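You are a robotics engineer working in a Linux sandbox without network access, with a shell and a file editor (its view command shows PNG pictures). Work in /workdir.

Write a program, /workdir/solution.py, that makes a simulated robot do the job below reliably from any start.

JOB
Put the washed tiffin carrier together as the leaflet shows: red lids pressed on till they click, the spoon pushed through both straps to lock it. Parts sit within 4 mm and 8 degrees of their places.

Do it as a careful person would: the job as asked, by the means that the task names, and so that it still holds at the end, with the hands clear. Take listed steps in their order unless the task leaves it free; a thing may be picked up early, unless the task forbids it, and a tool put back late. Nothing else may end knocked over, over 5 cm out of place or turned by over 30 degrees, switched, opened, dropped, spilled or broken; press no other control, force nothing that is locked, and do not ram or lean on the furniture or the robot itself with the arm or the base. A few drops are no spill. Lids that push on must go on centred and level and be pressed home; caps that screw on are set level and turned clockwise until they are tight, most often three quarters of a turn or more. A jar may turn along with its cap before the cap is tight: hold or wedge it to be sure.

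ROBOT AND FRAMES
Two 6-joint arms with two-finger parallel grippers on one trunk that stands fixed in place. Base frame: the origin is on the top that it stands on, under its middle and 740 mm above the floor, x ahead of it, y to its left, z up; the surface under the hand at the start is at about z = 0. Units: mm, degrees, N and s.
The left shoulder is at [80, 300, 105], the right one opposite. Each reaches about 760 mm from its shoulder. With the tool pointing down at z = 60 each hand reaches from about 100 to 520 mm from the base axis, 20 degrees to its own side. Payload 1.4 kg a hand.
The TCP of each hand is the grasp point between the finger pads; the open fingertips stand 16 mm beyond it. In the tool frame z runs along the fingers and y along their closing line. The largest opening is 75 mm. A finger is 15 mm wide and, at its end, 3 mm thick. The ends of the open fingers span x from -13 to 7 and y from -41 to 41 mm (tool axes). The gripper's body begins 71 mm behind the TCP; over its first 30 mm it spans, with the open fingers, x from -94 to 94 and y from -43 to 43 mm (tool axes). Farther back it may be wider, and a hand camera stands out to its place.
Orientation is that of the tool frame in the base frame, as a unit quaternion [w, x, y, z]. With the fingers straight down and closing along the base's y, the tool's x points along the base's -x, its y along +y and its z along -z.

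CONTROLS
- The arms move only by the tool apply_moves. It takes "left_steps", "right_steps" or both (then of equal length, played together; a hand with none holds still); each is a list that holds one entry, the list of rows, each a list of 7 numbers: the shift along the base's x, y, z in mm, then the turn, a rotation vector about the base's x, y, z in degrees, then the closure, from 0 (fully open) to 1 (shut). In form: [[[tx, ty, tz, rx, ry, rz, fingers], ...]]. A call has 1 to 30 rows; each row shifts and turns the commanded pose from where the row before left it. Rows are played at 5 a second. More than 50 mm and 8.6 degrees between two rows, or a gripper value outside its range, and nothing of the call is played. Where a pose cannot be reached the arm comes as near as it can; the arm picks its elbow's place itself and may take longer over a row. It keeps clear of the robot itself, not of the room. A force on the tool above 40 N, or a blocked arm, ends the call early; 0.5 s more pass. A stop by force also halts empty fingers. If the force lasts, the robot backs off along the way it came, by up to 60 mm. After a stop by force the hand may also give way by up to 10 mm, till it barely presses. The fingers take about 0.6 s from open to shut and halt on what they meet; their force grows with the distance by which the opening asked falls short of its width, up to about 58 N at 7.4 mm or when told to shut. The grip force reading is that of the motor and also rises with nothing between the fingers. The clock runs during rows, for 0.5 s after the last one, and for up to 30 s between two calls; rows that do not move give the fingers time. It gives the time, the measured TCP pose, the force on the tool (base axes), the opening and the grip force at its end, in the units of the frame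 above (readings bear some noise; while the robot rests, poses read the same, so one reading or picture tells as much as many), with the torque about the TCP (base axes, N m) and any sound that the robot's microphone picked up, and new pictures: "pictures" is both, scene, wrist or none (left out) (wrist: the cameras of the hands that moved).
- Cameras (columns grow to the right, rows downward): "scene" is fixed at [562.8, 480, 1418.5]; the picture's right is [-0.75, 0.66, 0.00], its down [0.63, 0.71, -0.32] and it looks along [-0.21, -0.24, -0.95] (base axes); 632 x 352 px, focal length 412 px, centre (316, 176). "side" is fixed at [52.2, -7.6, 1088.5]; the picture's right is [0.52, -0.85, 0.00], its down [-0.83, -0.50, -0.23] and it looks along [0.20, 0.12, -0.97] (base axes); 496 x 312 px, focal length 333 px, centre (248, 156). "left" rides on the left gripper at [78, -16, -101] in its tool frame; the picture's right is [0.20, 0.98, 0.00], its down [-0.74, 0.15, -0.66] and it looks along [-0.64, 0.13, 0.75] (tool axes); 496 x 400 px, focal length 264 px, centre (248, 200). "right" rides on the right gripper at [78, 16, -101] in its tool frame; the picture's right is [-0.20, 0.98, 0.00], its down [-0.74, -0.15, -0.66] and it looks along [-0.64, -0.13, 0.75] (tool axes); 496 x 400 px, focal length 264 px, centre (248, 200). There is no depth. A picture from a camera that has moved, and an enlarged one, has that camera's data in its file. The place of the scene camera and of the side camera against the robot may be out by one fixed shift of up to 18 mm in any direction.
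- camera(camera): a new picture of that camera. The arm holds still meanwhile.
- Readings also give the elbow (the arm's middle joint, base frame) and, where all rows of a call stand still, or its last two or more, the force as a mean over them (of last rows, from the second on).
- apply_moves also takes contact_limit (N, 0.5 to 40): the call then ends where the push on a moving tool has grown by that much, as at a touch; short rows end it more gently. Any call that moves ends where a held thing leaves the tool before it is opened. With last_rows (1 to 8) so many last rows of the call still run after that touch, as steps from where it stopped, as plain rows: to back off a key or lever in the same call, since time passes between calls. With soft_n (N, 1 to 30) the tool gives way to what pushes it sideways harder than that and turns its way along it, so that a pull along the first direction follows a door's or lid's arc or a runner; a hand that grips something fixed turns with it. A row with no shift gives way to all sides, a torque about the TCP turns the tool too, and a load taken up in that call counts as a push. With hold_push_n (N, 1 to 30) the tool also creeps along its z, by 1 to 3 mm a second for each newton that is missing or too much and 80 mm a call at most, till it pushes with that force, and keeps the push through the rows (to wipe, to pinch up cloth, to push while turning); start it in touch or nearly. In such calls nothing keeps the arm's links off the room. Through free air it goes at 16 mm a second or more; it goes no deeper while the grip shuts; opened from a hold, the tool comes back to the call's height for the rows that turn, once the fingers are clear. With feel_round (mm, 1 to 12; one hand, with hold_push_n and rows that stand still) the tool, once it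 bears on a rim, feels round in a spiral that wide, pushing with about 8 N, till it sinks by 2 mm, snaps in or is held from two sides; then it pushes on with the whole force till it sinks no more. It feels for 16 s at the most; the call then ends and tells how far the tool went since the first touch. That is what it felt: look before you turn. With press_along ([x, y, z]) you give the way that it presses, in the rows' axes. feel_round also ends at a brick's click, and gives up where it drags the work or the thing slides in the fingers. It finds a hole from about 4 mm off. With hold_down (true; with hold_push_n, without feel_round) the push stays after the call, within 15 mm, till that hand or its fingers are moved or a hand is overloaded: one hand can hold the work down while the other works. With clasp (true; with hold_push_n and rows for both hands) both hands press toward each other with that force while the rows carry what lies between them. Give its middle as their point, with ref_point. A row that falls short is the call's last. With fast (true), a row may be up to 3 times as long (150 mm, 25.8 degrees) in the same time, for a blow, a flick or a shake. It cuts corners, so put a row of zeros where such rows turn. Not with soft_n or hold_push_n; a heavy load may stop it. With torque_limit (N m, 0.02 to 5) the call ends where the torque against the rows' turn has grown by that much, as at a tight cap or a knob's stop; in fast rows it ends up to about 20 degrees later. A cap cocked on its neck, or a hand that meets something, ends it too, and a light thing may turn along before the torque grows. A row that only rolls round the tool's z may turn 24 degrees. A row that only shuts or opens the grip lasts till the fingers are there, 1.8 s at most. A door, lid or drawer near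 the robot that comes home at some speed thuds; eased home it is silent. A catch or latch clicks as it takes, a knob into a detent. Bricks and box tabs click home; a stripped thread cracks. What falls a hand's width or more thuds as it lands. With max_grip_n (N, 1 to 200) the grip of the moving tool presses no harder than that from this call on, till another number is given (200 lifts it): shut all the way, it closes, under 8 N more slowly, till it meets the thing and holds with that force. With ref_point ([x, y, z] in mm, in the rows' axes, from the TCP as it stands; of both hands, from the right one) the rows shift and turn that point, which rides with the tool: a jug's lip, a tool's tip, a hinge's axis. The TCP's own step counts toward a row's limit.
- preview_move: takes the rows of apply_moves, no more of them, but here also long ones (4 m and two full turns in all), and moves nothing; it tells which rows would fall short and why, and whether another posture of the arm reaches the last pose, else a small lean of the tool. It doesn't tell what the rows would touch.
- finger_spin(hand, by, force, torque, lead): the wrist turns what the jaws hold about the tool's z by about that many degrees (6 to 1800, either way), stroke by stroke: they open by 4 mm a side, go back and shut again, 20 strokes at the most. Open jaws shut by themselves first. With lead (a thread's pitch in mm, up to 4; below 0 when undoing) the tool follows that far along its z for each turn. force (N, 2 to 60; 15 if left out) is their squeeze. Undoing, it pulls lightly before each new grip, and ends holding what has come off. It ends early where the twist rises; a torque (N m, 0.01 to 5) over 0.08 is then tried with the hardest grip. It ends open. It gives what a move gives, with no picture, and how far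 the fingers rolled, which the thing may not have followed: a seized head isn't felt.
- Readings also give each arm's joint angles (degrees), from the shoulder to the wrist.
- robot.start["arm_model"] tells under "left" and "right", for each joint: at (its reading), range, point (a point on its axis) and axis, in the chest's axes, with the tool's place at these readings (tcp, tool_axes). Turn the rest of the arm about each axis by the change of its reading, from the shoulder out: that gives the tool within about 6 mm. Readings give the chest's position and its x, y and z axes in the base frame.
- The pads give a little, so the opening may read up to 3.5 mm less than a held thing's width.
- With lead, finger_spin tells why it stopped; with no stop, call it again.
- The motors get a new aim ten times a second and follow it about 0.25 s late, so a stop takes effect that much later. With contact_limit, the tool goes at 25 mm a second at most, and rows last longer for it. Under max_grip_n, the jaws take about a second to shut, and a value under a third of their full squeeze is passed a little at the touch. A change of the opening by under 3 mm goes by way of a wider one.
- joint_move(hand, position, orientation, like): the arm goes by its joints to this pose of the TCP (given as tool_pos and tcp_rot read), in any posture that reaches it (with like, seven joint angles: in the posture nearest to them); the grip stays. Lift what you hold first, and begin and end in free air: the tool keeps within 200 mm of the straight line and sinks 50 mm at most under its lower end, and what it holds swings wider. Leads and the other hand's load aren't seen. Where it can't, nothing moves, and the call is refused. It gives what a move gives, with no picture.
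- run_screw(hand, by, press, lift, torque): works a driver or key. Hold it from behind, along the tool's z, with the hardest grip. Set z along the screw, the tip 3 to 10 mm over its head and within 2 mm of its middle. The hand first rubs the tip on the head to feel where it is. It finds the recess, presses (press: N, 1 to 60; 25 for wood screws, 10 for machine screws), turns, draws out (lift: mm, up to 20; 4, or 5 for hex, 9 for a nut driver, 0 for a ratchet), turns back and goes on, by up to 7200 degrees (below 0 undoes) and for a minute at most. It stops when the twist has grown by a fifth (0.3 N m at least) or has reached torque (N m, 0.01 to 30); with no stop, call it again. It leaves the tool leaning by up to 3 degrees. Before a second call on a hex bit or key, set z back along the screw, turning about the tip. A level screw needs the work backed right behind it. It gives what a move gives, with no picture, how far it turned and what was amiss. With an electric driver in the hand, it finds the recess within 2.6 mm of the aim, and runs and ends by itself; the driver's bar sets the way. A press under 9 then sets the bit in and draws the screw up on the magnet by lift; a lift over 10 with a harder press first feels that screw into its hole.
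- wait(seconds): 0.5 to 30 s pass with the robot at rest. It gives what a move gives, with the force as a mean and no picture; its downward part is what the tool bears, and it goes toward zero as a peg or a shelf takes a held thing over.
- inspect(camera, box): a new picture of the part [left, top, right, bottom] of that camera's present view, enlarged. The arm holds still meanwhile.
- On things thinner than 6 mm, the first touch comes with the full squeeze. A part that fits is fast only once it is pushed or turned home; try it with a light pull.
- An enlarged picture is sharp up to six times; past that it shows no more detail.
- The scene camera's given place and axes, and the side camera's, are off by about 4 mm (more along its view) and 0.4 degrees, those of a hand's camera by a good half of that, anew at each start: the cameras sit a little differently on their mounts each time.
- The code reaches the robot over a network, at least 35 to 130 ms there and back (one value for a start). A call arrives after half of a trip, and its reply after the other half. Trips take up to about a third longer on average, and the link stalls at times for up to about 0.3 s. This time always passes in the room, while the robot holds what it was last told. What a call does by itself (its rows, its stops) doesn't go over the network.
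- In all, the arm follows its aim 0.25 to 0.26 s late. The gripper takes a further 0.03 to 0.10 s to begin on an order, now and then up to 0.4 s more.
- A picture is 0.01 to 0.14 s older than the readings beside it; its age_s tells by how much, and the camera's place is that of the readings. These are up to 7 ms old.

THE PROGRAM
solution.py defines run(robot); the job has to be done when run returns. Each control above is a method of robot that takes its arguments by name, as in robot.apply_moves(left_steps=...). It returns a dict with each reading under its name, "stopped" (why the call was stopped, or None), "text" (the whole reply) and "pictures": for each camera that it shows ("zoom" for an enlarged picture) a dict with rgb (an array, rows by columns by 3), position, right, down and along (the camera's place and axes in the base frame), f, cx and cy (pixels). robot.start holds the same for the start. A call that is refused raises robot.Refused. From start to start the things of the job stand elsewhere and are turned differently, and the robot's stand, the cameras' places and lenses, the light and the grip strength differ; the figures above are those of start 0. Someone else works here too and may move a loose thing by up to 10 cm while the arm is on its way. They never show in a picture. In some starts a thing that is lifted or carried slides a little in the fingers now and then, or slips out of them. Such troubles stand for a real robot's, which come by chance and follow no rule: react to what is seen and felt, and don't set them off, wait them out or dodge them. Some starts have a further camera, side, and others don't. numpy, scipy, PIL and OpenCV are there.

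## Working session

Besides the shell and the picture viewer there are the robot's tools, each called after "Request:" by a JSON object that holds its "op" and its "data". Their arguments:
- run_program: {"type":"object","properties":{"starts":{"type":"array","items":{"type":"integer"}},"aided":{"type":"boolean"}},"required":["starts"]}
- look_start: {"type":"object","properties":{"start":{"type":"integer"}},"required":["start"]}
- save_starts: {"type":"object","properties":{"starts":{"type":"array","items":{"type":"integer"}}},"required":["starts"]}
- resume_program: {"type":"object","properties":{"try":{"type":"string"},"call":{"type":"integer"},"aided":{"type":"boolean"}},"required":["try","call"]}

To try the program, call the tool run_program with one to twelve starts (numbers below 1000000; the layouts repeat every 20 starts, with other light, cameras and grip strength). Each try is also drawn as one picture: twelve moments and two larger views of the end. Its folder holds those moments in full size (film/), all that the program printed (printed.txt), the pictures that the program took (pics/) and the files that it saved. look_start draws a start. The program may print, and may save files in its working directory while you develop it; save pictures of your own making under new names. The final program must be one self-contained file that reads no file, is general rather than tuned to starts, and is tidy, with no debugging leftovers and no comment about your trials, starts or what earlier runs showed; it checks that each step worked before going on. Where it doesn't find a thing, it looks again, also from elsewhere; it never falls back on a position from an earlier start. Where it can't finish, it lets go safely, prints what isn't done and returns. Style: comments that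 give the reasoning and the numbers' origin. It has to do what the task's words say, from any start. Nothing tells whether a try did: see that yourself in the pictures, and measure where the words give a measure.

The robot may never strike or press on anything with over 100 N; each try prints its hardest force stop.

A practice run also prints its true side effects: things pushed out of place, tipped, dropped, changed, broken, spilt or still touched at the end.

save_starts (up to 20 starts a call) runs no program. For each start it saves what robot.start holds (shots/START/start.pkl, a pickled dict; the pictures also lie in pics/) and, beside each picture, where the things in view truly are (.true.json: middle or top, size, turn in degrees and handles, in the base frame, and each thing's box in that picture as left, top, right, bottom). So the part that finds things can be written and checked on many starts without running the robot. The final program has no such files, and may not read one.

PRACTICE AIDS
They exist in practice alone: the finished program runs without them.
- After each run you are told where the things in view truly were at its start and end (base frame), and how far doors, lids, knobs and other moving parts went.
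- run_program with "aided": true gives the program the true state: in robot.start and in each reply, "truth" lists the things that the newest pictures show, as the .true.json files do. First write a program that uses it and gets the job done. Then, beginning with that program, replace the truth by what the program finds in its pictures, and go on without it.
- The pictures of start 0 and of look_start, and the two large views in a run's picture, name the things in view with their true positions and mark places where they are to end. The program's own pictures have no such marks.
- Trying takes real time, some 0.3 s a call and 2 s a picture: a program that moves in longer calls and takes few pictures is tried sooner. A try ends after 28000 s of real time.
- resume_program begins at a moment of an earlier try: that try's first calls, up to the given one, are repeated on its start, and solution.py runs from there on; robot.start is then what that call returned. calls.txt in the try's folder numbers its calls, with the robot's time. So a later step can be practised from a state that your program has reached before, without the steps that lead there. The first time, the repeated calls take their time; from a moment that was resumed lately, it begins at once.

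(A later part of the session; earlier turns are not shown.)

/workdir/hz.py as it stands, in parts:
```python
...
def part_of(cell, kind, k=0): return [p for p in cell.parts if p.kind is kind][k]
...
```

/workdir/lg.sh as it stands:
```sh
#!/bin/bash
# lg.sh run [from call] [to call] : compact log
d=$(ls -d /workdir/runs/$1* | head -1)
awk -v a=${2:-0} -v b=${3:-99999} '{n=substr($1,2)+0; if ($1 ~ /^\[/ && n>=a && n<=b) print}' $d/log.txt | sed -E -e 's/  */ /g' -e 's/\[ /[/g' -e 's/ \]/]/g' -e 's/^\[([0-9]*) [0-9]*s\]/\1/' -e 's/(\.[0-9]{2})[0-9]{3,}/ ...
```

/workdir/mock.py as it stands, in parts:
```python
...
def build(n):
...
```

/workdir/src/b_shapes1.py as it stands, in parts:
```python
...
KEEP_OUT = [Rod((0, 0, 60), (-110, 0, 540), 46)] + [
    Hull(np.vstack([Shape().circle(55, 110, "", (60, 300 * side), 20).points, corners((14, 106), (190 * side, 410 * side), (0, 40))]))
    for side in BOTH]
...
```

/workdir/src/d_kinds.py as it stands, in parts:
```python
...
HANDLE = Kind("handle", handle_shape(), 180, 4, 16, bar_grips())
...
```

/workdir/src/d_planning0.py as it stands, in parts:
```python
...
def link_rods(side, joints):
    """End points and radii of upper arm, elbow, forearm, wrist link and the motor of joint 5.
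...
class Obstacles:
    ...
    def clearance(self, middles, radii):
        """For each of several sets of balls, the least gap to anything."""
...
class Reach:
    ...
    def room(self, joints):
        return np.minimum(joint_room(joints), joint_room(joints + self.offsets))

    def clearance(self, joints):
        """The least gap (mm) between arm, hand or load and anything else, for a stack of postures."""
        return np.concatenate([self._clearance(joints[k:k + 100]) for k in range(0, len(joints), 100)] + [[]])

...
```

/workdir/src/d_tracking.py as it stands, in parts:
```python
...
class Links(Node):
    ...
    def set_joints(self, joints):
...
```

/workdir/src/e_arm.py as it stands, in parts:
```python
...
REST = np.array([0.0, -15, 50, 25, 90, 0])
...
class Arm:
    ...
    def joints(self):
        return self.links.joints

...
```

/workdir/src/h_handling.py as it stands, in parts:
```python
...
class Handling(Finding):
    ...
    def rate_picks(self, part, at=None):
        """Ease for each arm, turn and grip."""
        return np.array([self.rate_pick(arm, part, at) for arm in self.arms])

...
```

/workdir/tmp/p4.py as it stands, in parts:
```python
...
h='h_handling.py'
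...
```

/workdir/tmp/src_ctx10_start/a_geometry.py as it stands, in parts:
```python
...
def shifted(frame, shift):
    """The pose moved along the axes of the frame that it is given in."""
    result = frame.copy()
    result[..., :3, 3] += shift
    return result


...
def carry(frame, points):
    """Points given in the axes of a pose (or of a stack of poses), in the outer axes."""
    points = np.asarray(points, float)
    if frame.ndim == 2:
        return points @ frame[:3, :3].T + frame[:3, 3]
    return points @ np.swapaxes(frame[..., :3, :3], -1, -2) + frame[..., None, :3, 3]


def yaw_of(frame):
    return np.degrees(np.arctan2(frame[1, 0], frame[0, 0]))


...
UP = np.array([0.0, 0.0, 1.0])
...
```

```bash
cd /workdir && cat > tmp/t4.py <<'E'
from mock import *
import hz
for n in map(int, sys.argv[1:]):
    cell, m = build(n); h = part_of(cell, HANDLE); print(n, h.place, yaw_of(h.pose))
    for arm in cell.arms: arm.links.set_joints(REST)
    for label, zones in (('with', hz.KEEP_OUT[:]), ('without', hz.KEEP_OUT[:1])):
        keep = hz.KEEP_OUT[:]; hz.KEEP_OUT[:] = zones
        r = cell.rate_picks(h); hz.KEEP_OUT[:] = keep
        print(label, r.max(axis=(1, 2))); print(r[1].reshape(2, 4, 7).round(1))
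E
python3 tmp/t4.py 7 19 8; grep -h "reply.*reach" runs/025_start28/log.txt | head -3;  W=150 ./lg.sh 025_start28 | grep -E "fetch handle|move handle" | head -3
```

```text
7 [ 352. -522.    0.] -177.0
with [-inf -inf]
[[[-inf -inf -inf -inf -inf -inf -inf]
  [-inf -inf -inf -inf -inf -inf -inf]
  [-inf -inf -inf -inf -inf -inf -inf]
  [-inf -inf -inf -inf -inf -inf -inf]]

 [[-inf -inf -inf -inf -inf -inf -inf]
  [-inf -inf -inf -inf -inf -inf -inf]
  [-inf -inf -inf -inf -inf -inf -inf]
  [-inf -inf -inf -inf -inf -inf -inf]]]
without [-inf -inf]
[[[-inf -inf -inf -inf -inf -inf -inf]
  [-inf -inf -inf -inf -inf -inf -inf]
  [-inf -inf -inf -inf -inf -inf -inf]
  [-inf -inf -inf -inf -inf -inf -inf]]

 [[-inf -inf -inf -inf -inf -inf -inf]
  [-inf -inf -inf -inf -inf -inf -inf]
  [-inf -inf -inf -inf -inf -inf -inf]
  [-inf -inf -inf -inf -inf -inf -inf]]]
19 [ 234. -522.    0.] 9.0
with [-inf -inf]
[[[-inf -inf -inf -inf -inf -inf -inf]
  [-inf -inf -inf -inf -inf -inf -inf]
  [-inf -inf -inf -inf -inf -inf -inf]
  [-inf -inf -inf -inf -inf -inf -inf]]

 [[-inf -inf -inf -inf -inf -inf -inf]
  [-inf -inf -inf -inf -inf -inf -inf]
  [-inf -inf -inf -inf -inf -inf -inf]
  [-inf -inf -inf -inf -inf -inf -inf]]]
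without [-inf -inf]
[[[-inf -inf -inf -inf -inf -inf -inf]
  [-inf -inf -inf -inf -inf -inf -inf]
  [-inf -inf -inf -inf -inf -inf -inf]
  [-inf -inf -inf -inf -inf -inf -inf]]

 [[-inf -inf -inf -inf -inf -inf -inf]
  [-inf -inf -inf -inf -inf -inf -inf]
  [-inf -inf -inf -inf -inf -inf -inf]
  [-inf -inf -inf -inf -inf -inf -inf]]]
8 [ 239. -371.    0.] -174.0
with [-inf  12.]
[[[-inf -inf -inf -inf -inf -inf -inf]
  [-inf -inf -inf -inf -inf -inf -inf]
  [-inf -inf -inf -inf -inf -inf -inf]
  [-inf -inf -inf -inf -inf -inf -inf]]

 [[ 4.7 -inf -inf -inf -inf -inf -inf]
  [ 7.5  0.2 -inf -inf -inf -inf -inf]
  [10.2  3.3 -inf -inf -inf -inf -inf]
  [12.   6.2 -0.8 -inf -inf -inf -inf]]]
without [-inf  12.]
[[[-inf -inf -inf -inf -inf -inf -inf]
  [-inf -inf -inf -inf -inf -inf -inf]
  [-inf -inf -inf -inf -inf -inf -inf]
  [-inf -inf -inf -inf -inf -inf -inf]]

 [[ 4.7 -inf -inf -inf -inf -inf -inf]
  [ 7.5  0.2 -inf -inf -inf -inf -inf]
  [10.2  3.3 -inf -inf -inf -inf -inf]
  [12.   6.2 -0.8 -inf -inf -inf -inf]]]
[1106 1396s]   reply {'right hand out of reach, approached as far as the arm can': "row 1 (row 1: the arm would meet the robot's body; short by 4.0 mm and 0.0 degrees)"}
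[1121 1410s]   reply {'right hand out of reach, approached as far as the arm can': "row 2 (row 2: the arm would meet the robot's body; short by 7.0 mm and 0.0 degrees)"}
[1139 1427s]   reply {'right hand out of reach, approached as far as the arm can': "row 1 (row 1: the arm would meet the robot's body; short by 4.0 mm and 0.0 degrees)"}
1087 fetch handle right lack 6.18 seat [5.9 10.92] [239.97 -373.56 -0.] tilt 52.0 [4.91 0. 52.37]
1087 move handle right 0.0 [390. -60. 4.] 0.0 0
1109 fetch handle right lack 3.84 seat [5.93 10.92] [241.83 -374.58 -0.06] tilt 52.0 [4.91 0. 52.37]
```

```bash
cd /workdir && cat > tmp/t4.py <<'E'
from mock import *
import hz
for n in map(int, sys.argv[1:]):
    cell, m = build(n); h = part_of(cell, HANDLE); print(n, h.place, yaw_of(h.pose)); arm = cell.arms[1]
    for a in cell.arms: a.links.set_joints(REST)
    reach = cell.reach(arm, 30, [h], alone=True)
    for t, turn in enumerate(HANDLE.turns):
      for g, grip in enumerate(HANDLE.grips):
        T = np.array([shifted(h.pose @ turn @ grip, z * UP) for z in (5, 32, 60)]); q = reach.joints(T); room = reach.room(q).min()
        if room > 0:
            rods = link_rods(-1, q); hand = carry(T, reach.balls[:, :3])
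            print(t, g, 'room', round(room), 'clear', reach.clearance(q).min().round(1), 'hand', reach.obstacles.clearance(hand, reach.balls[:, 3]).min().round(1), 'motor tip', rods[4][1][0].round(), 'wrist', rods[4][0][0].round(), q[0].round())
E
python3 tmp/t4.py 7 19; ls runs/026*/pics | head -30
```

```text
7 [ 352. -522.    0.] -177.0
1 0 room 10 clear -15.4 hand 16.8 motor tip [ 431. -563.  224.] wrist [ 372. -521.  224.] [-35.  26.  88.  66.  90. -38.]
1 1 room 19 clear -19.7 hand 15.9 motor tip [ 397. -567.  240.] wrist [ 341. -523.  230.] [-38.  18.  98.  57.  83. -41.]
1 2 room 28 clear -23.7 hand 15.1 motor tip [ 361. -571.  249.] wrist [ 310. -524.  231.] [-42.  11. 106.  48.  76. -43.]
1 3 room 35 clear -26.4 hand 14.5 motor tip [ 333. -574.  251.] wrist [ 285. -526.  227.] [-45.   7. 113.  40.  70. -45.]
1 4 room 42 clear -28.7 hand 13.9 motor tip [ 304. -576.  249.] wrist [ 261. -527.  220.] [-48.   3. 120.  33.  63. -45.]
1 5 room 49 clear -30.5 hand 13.4 motor tip [ 277. -578.  244.] wrist [ 238. -528.  209.] [-52.   0. 126.  25.  55. -46.]
1 6 room 43 clear -31.3 hand 12.9 motor tip [ 251. -578.  234.] wrist [ 217. -529.  195.] [-56.  -2. 132.  16.  48. -45.]
1 7 room 9 clear -13.7 hand 17.4 motor tip [ 444. -561.  224.] wrist [ 384. -520.  224.] [-34.  28.  85.  67.  90. -37.]
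1 8 room 19 clear -17.9 hand 16.6 motor tip [ 410. -565.  240.] wrist [ 353. -522.  230.] [-37.  20.  95.  57.  84. -40.]
1 9 room 28 clear -21.7 hand 15.7 motor tip [ 374. -569.  249.] wrist [ 322. -524.  231.] [-41.  13. 104.  48.  76. -42.]
1 10 room 35 clear -24.3 hand 15.1 motor tip [ 346. -571.  252.] wrist [ 297. -525.  227.] [-44.   8. 111.  40.  70. -43.]
1 11 room 43 clear -26.5 hand 14.5 motor tip [ 317. -574.  250.] wrist [ 273. -526.  220.] [-47.   4. 118.  32.  63. -44.]
1 12 room 50 clear -28.0 hand 14.0 motor tip [ 290. -575.  245.] wrist [ 250. -527.  209.] [-50.   1. 125.  24.  56. -44.]
1 13 room 44 clear -28.5 hand 13.6 motor tip [ 264. -576.  236.] wrist [ 229. -528.  195.] [-53.  -1. 131.  14.  49. -43.]
1 14 room 8 clear -11.9 hand 18.1 motor tip [ 456. -559.  224.] wrist [ 396. -520.  224.] [-33.  30.  82.  68.  90. -36.]
1 15 room 18 clear -16.1 hand 17.2 motor tip [ 423. -563.  240.] wrist [ 365. -521.  230.] [-36.  22.  92.  58.  84. -39.]
1 16 room 28 clear -19.7 hand 16.4 motor tip [ 387. -567.  250.] wrist [ 334. -523.  231.] [-39.  15. 102.  48.  77. -40.]
1 17 room 36 clear -22.3 hand 15.7 motor tip [ 359. -569.  252.] wrist [ 309. -524.  227.] [-42.  10. 109.  40.  71. -41.]
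1 18 room 44 clear -24.3 hand 15.2 motor tip [ 330. -571.  251.] wrist [ 285. -526.  220.] [-45.   6. 117.  32.  64. -42.]
1 19 room 51 clear -25.6 hand 14.7 motor tip [ 303. -573.  246.] wrist [ 262. -527.  209.] [-48.   3. 124.  23.  57. -42.]
1 20 room 45 clear -25.9 hand 14.2 motor tip [ 277. -573.  237.] wrist [ 241. -528.  195.] [-52.   1. 130.  12.  50. -41.]
1 21 room 6 clear -10.3 hand 18.7 motor tip [ 469. -557.  224.] wrist [ 408. -519.  224.] [-32.  32.  78.  69.  90. -35.]
1 22 room 17 clear -14.3 hand 17.8 motor tip [ 435. -561.  240.] wrist [ 377. -521.  230.] [-35.  24.  89.  59.  84. -37.]
1 23 room 28 clear -17.8 hand 17.0 motor tip [ 400. -565.  250.] wrist [ 345. -522.  231.] [-38.  17. 100.  48.  77. -39.]
1 24 room 36 clear -20.2 hand 16.4 motor tip [ 372. -567.  253.] wrist [ 321. -524.  227.] [-41.  12. 107.  40.  71. -40.]
1 25 room 45 clear -22.1 hand 15.8 motor tip [ 343. -569.  252.] wrist [ 297. -525.  220.] [-44.   8. 115.  31.  65. -40.]
1 26 room 53 clear -23.2 hand 15.3 motor tip [ 316. -570.  247.] wrist [ 274. -526.  209.] [-47.   4. 122.  22.  58. -40.]
1 27 room 46 clear -23.3 hand 14.8 motor tip [ 290. -570.  239.] wrist [ 253. -527.  195.] [-50.   2. 129.  11.  51. -39.]
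19 [ 234. -522.    0.] 9.0
0 0 room 15 clear -25.6 hand 14.2 motor tip [ 302. -573.  224.] wrist [ 254. -519.  224.] [-48.   6. 113.  60.  90. -57.]
0 1 room 19 clear -34.6 hand 11.9 motor tip [ 265. -582.  236.] wrist [ 223. -524.  230.] [-54.   2. 117.  57.  81. -63.]
0 2 room 21 clear -43.3 hand 9.4 motor tip [ 228. -590.  240.] wrist [ 192. -529.  231.] [-60.  -2. 121.  54.  71. -68.]
0 3 room 23 clear -50.1 hand 7.6 motor tip [ 197. -597.  237.] wrist [ 167. -533.  227.] [-65.  -4. 123.  52.  63. -72.]
0 4 room 24 clear -56.4 hand 5.8 motor tip [ 168. -604.  229.] wrist [ 144. -536.  220.] [-70.  -4. 125.  51.  55. -77.]
0 5 room 24 clear -62.2 hand 4.3 motor tip [ 139. -609.  215.] wrist [ 121. -540.  209.] [-76.  -3. 127.  51.  46. -83.]
0 6 room 23 clear -67.0 hand 2.9 motor tip [ 113. -614.  195.] wrist [ 101. -543.  195.] [-81.  -1. 128.  52.  38. -89.]
0 7 room 15 clear -22.1 hand 16.1 motor tip [ 315. -569.  224.] wrist [ 266. -517.  224.] [-47.   8. 112.  61.  90. -56.]
0 8 room 19 clear -31.0 hand 13.8 motor tip [ 279. -578.  237.] wrist [ 235. -522.  230.] [-52.   3. 116.  56.  81. -60.]
0 9 room 22 clear -39.8 hand 11.3 motor tip [ 242. -587.  241.] wrist [ 204. -527.  231.] [-58.  -1. 120.  53.  72. -65.]
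0 10 room 24 clear -46.6 hand 9.4 motor tip [ 212. -594.  239.] wrist [ 179. -531.  227.] [-63.  -3. 123.  51.  64. -69.]
0 11 room 26 clear -53.0 hand 7.7 motor tip [ 182. -600.  231.] wrist [ 156. -534.  220.] [-68.  -4. 125.  49.  55. -74.]
0 12 room 26 clear -59.0 hand 6.2 motor tip [ 154. -606.  218.] wrist [ 133. -538.  209.] [-73.  -4. 128.  48.  47. -79.]
0 13 room 26 clear -64.3 hand 4.8 motor tip [ 128. -611.  200.] wrist [ 113. -541.  195.] [-78.  -2. 129.  49.  38. -85.]
0 14 room 15 clear -18.6 hand 18.0 motor tip [ 329. -566.  224.] wrist [ 278. -515.  224.] [-45.   9. 110.  61.  90. -54.]
0 15 room 19 clear -27.5 hand 15.7 motor tip [ 293. -575.  237.] wrist [ 247. -520.  230.] [-50.   4. 115.  56.  81. -58.]
0 16 room 23 clear -36.2 hand 13.2 motor tip [ 256. -583.  242.] wrist [ 216. -525.  231.] [-55.  -0. 119.  52.  72. -63.]
0 17 room 26 clear -43.0 hand 11.3 motor tip [ 226. -590.  240.] wrist [ 191. -529.  227.] [-60.  -3. 122.  50.  64. -67.]
0 18 room 28 clear -49.5 hand 9.6 motor tip [ 197. -597.  233.] wrist [ 167. -533.  220.] [-65.  -4. 125.  47.  56. -71.]
0 19 room 29 clear -55.6 hand 8.0 motor tip [ 169. -603.  221.] wrist [ 145. -536.  209.] [-70.  -4. 128.  46.  47. -75.]
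0 20 room 30 clear -61.1 hand 6.7 motor tip [ 143. -608.  204.] wrist [ 124. -539.  195.] [-75.  -3. 130.  45.  38. -80.]
0 21 room 15 clear -15.1 hand 19.9 motor tip [ 342. -562.  224.] wrist [ 289. -513.  224.] [-43.  11. 108.  61.  90. -52.]
0 22 room 19 clear -23.9 hand 17.5 motor tip [ 307. -571.  237.] wrist [ 259. -518.  230.] [-48.   5. 113.  56.  82. -56.]
0 23 room 24 clear -32.6 hand 15.1 motor tip [ 270. -580.  243.] wrist [ 228. -523.  231.] [-53.   1. 118.  52.  72. -61.]
0 24 room 27 clear -39.4 hand 13.2 motor tip [ 241. -587.  242.] wrist [ 203. -527.  227.] [-58.  -2. 122.  48.  64. -64.]
0 25 room 29 clear -45.9 hand 11.5 motor tip [ 212. -593.  236.] wrist [ 179. -531.  220.] [-63.  -4. 125.  46.  56. -68.]
0 26 room 32 clear -52.0 hand 9.9 motor tip [ 184. -599.  224.] wrist [ 157. -534.  209.] [-68.  -4. 128.  43.  48. -72.]
0 27 room 33 clear -57.6 hand 8.6 motor tip [ 158. -605.  208.] wrist [ 136. -537.  195.] [-72.  -3. 131.  41.  39. -76.]
1 0 room 3 clear -37.4 hand 8.4 motor tip [ 255. -585.  224.] wrist [ 214. -525.  224.] [-56.   2. 118.  60.  90. 115.]
1 7 room 5 clear -40.9 hand 6.6 motor tip [ 241. -588.  224.] wrist [ 202. -527.  224.] [-58.   1. 119.  60.  90. 113.]
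1 14 room 7 clear -44.3 hand 4.7 motor tip [ 226. -591.  224.] wrist [ 190. -529.  224.] [-60.   0. 120.  60.  90. 111.]
1 15 room 1 clear -35.1 hand 6.9 motor tip [ 263. -582.  225.] wrist [ 221. -524.  230.] [-54.   4. 115.  66.  99. 117.]
1 21 room 10 clear -47.7 hand 2.8 motor tip [ 211. -595.  224.] wrist [ 179. -531.  224.] [-63.  -1. 121.  60.  90. 108.]
1 22 room 3 clear -38.7 hand 5.1 motor tip [ 249. -586.  225.] wrist [ 209. -526.  230.] [-57.   3. 116.  66.  99. 115.]
000_left.json
000_left.png
000_right.json
000_right.png
000_scene.json
000_scene.png
000_side.json
000_side.png
010_left.json
010_left.png
013_left.json
013_left.png
014_zoom.json
014_zoom.png
016_zoom.json
016_zoom.png
024_left.json
024_left.png
025_zoom.json
025_zoom.png
026_zoom.json
026_zoom.png
035_left.json
035_left.png
040_left.json
040_left.png
041_zoom.json
041_zoom.png
042_zoom.json
042_zoom.png
```

```bash
cd /workdir && wc -l src/*.py
```

```text
   161 src/a_geometry.py
   217 src/b_shapes0.py
   216 src/b_shapes1.py
   231 src/c_vision.py
   107 src/d_kinds.py
    72 src/d_overview.py
   191 src/d_planning0.py
   171 src/d_tracking.py
    84 src/e_arm.py
   294 src/f_cell.py
   218 src/g_finding.py
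   575 src/h_handling.py
   144 src/i_job.py
    93 src/z_debug.py
  2774 total
```

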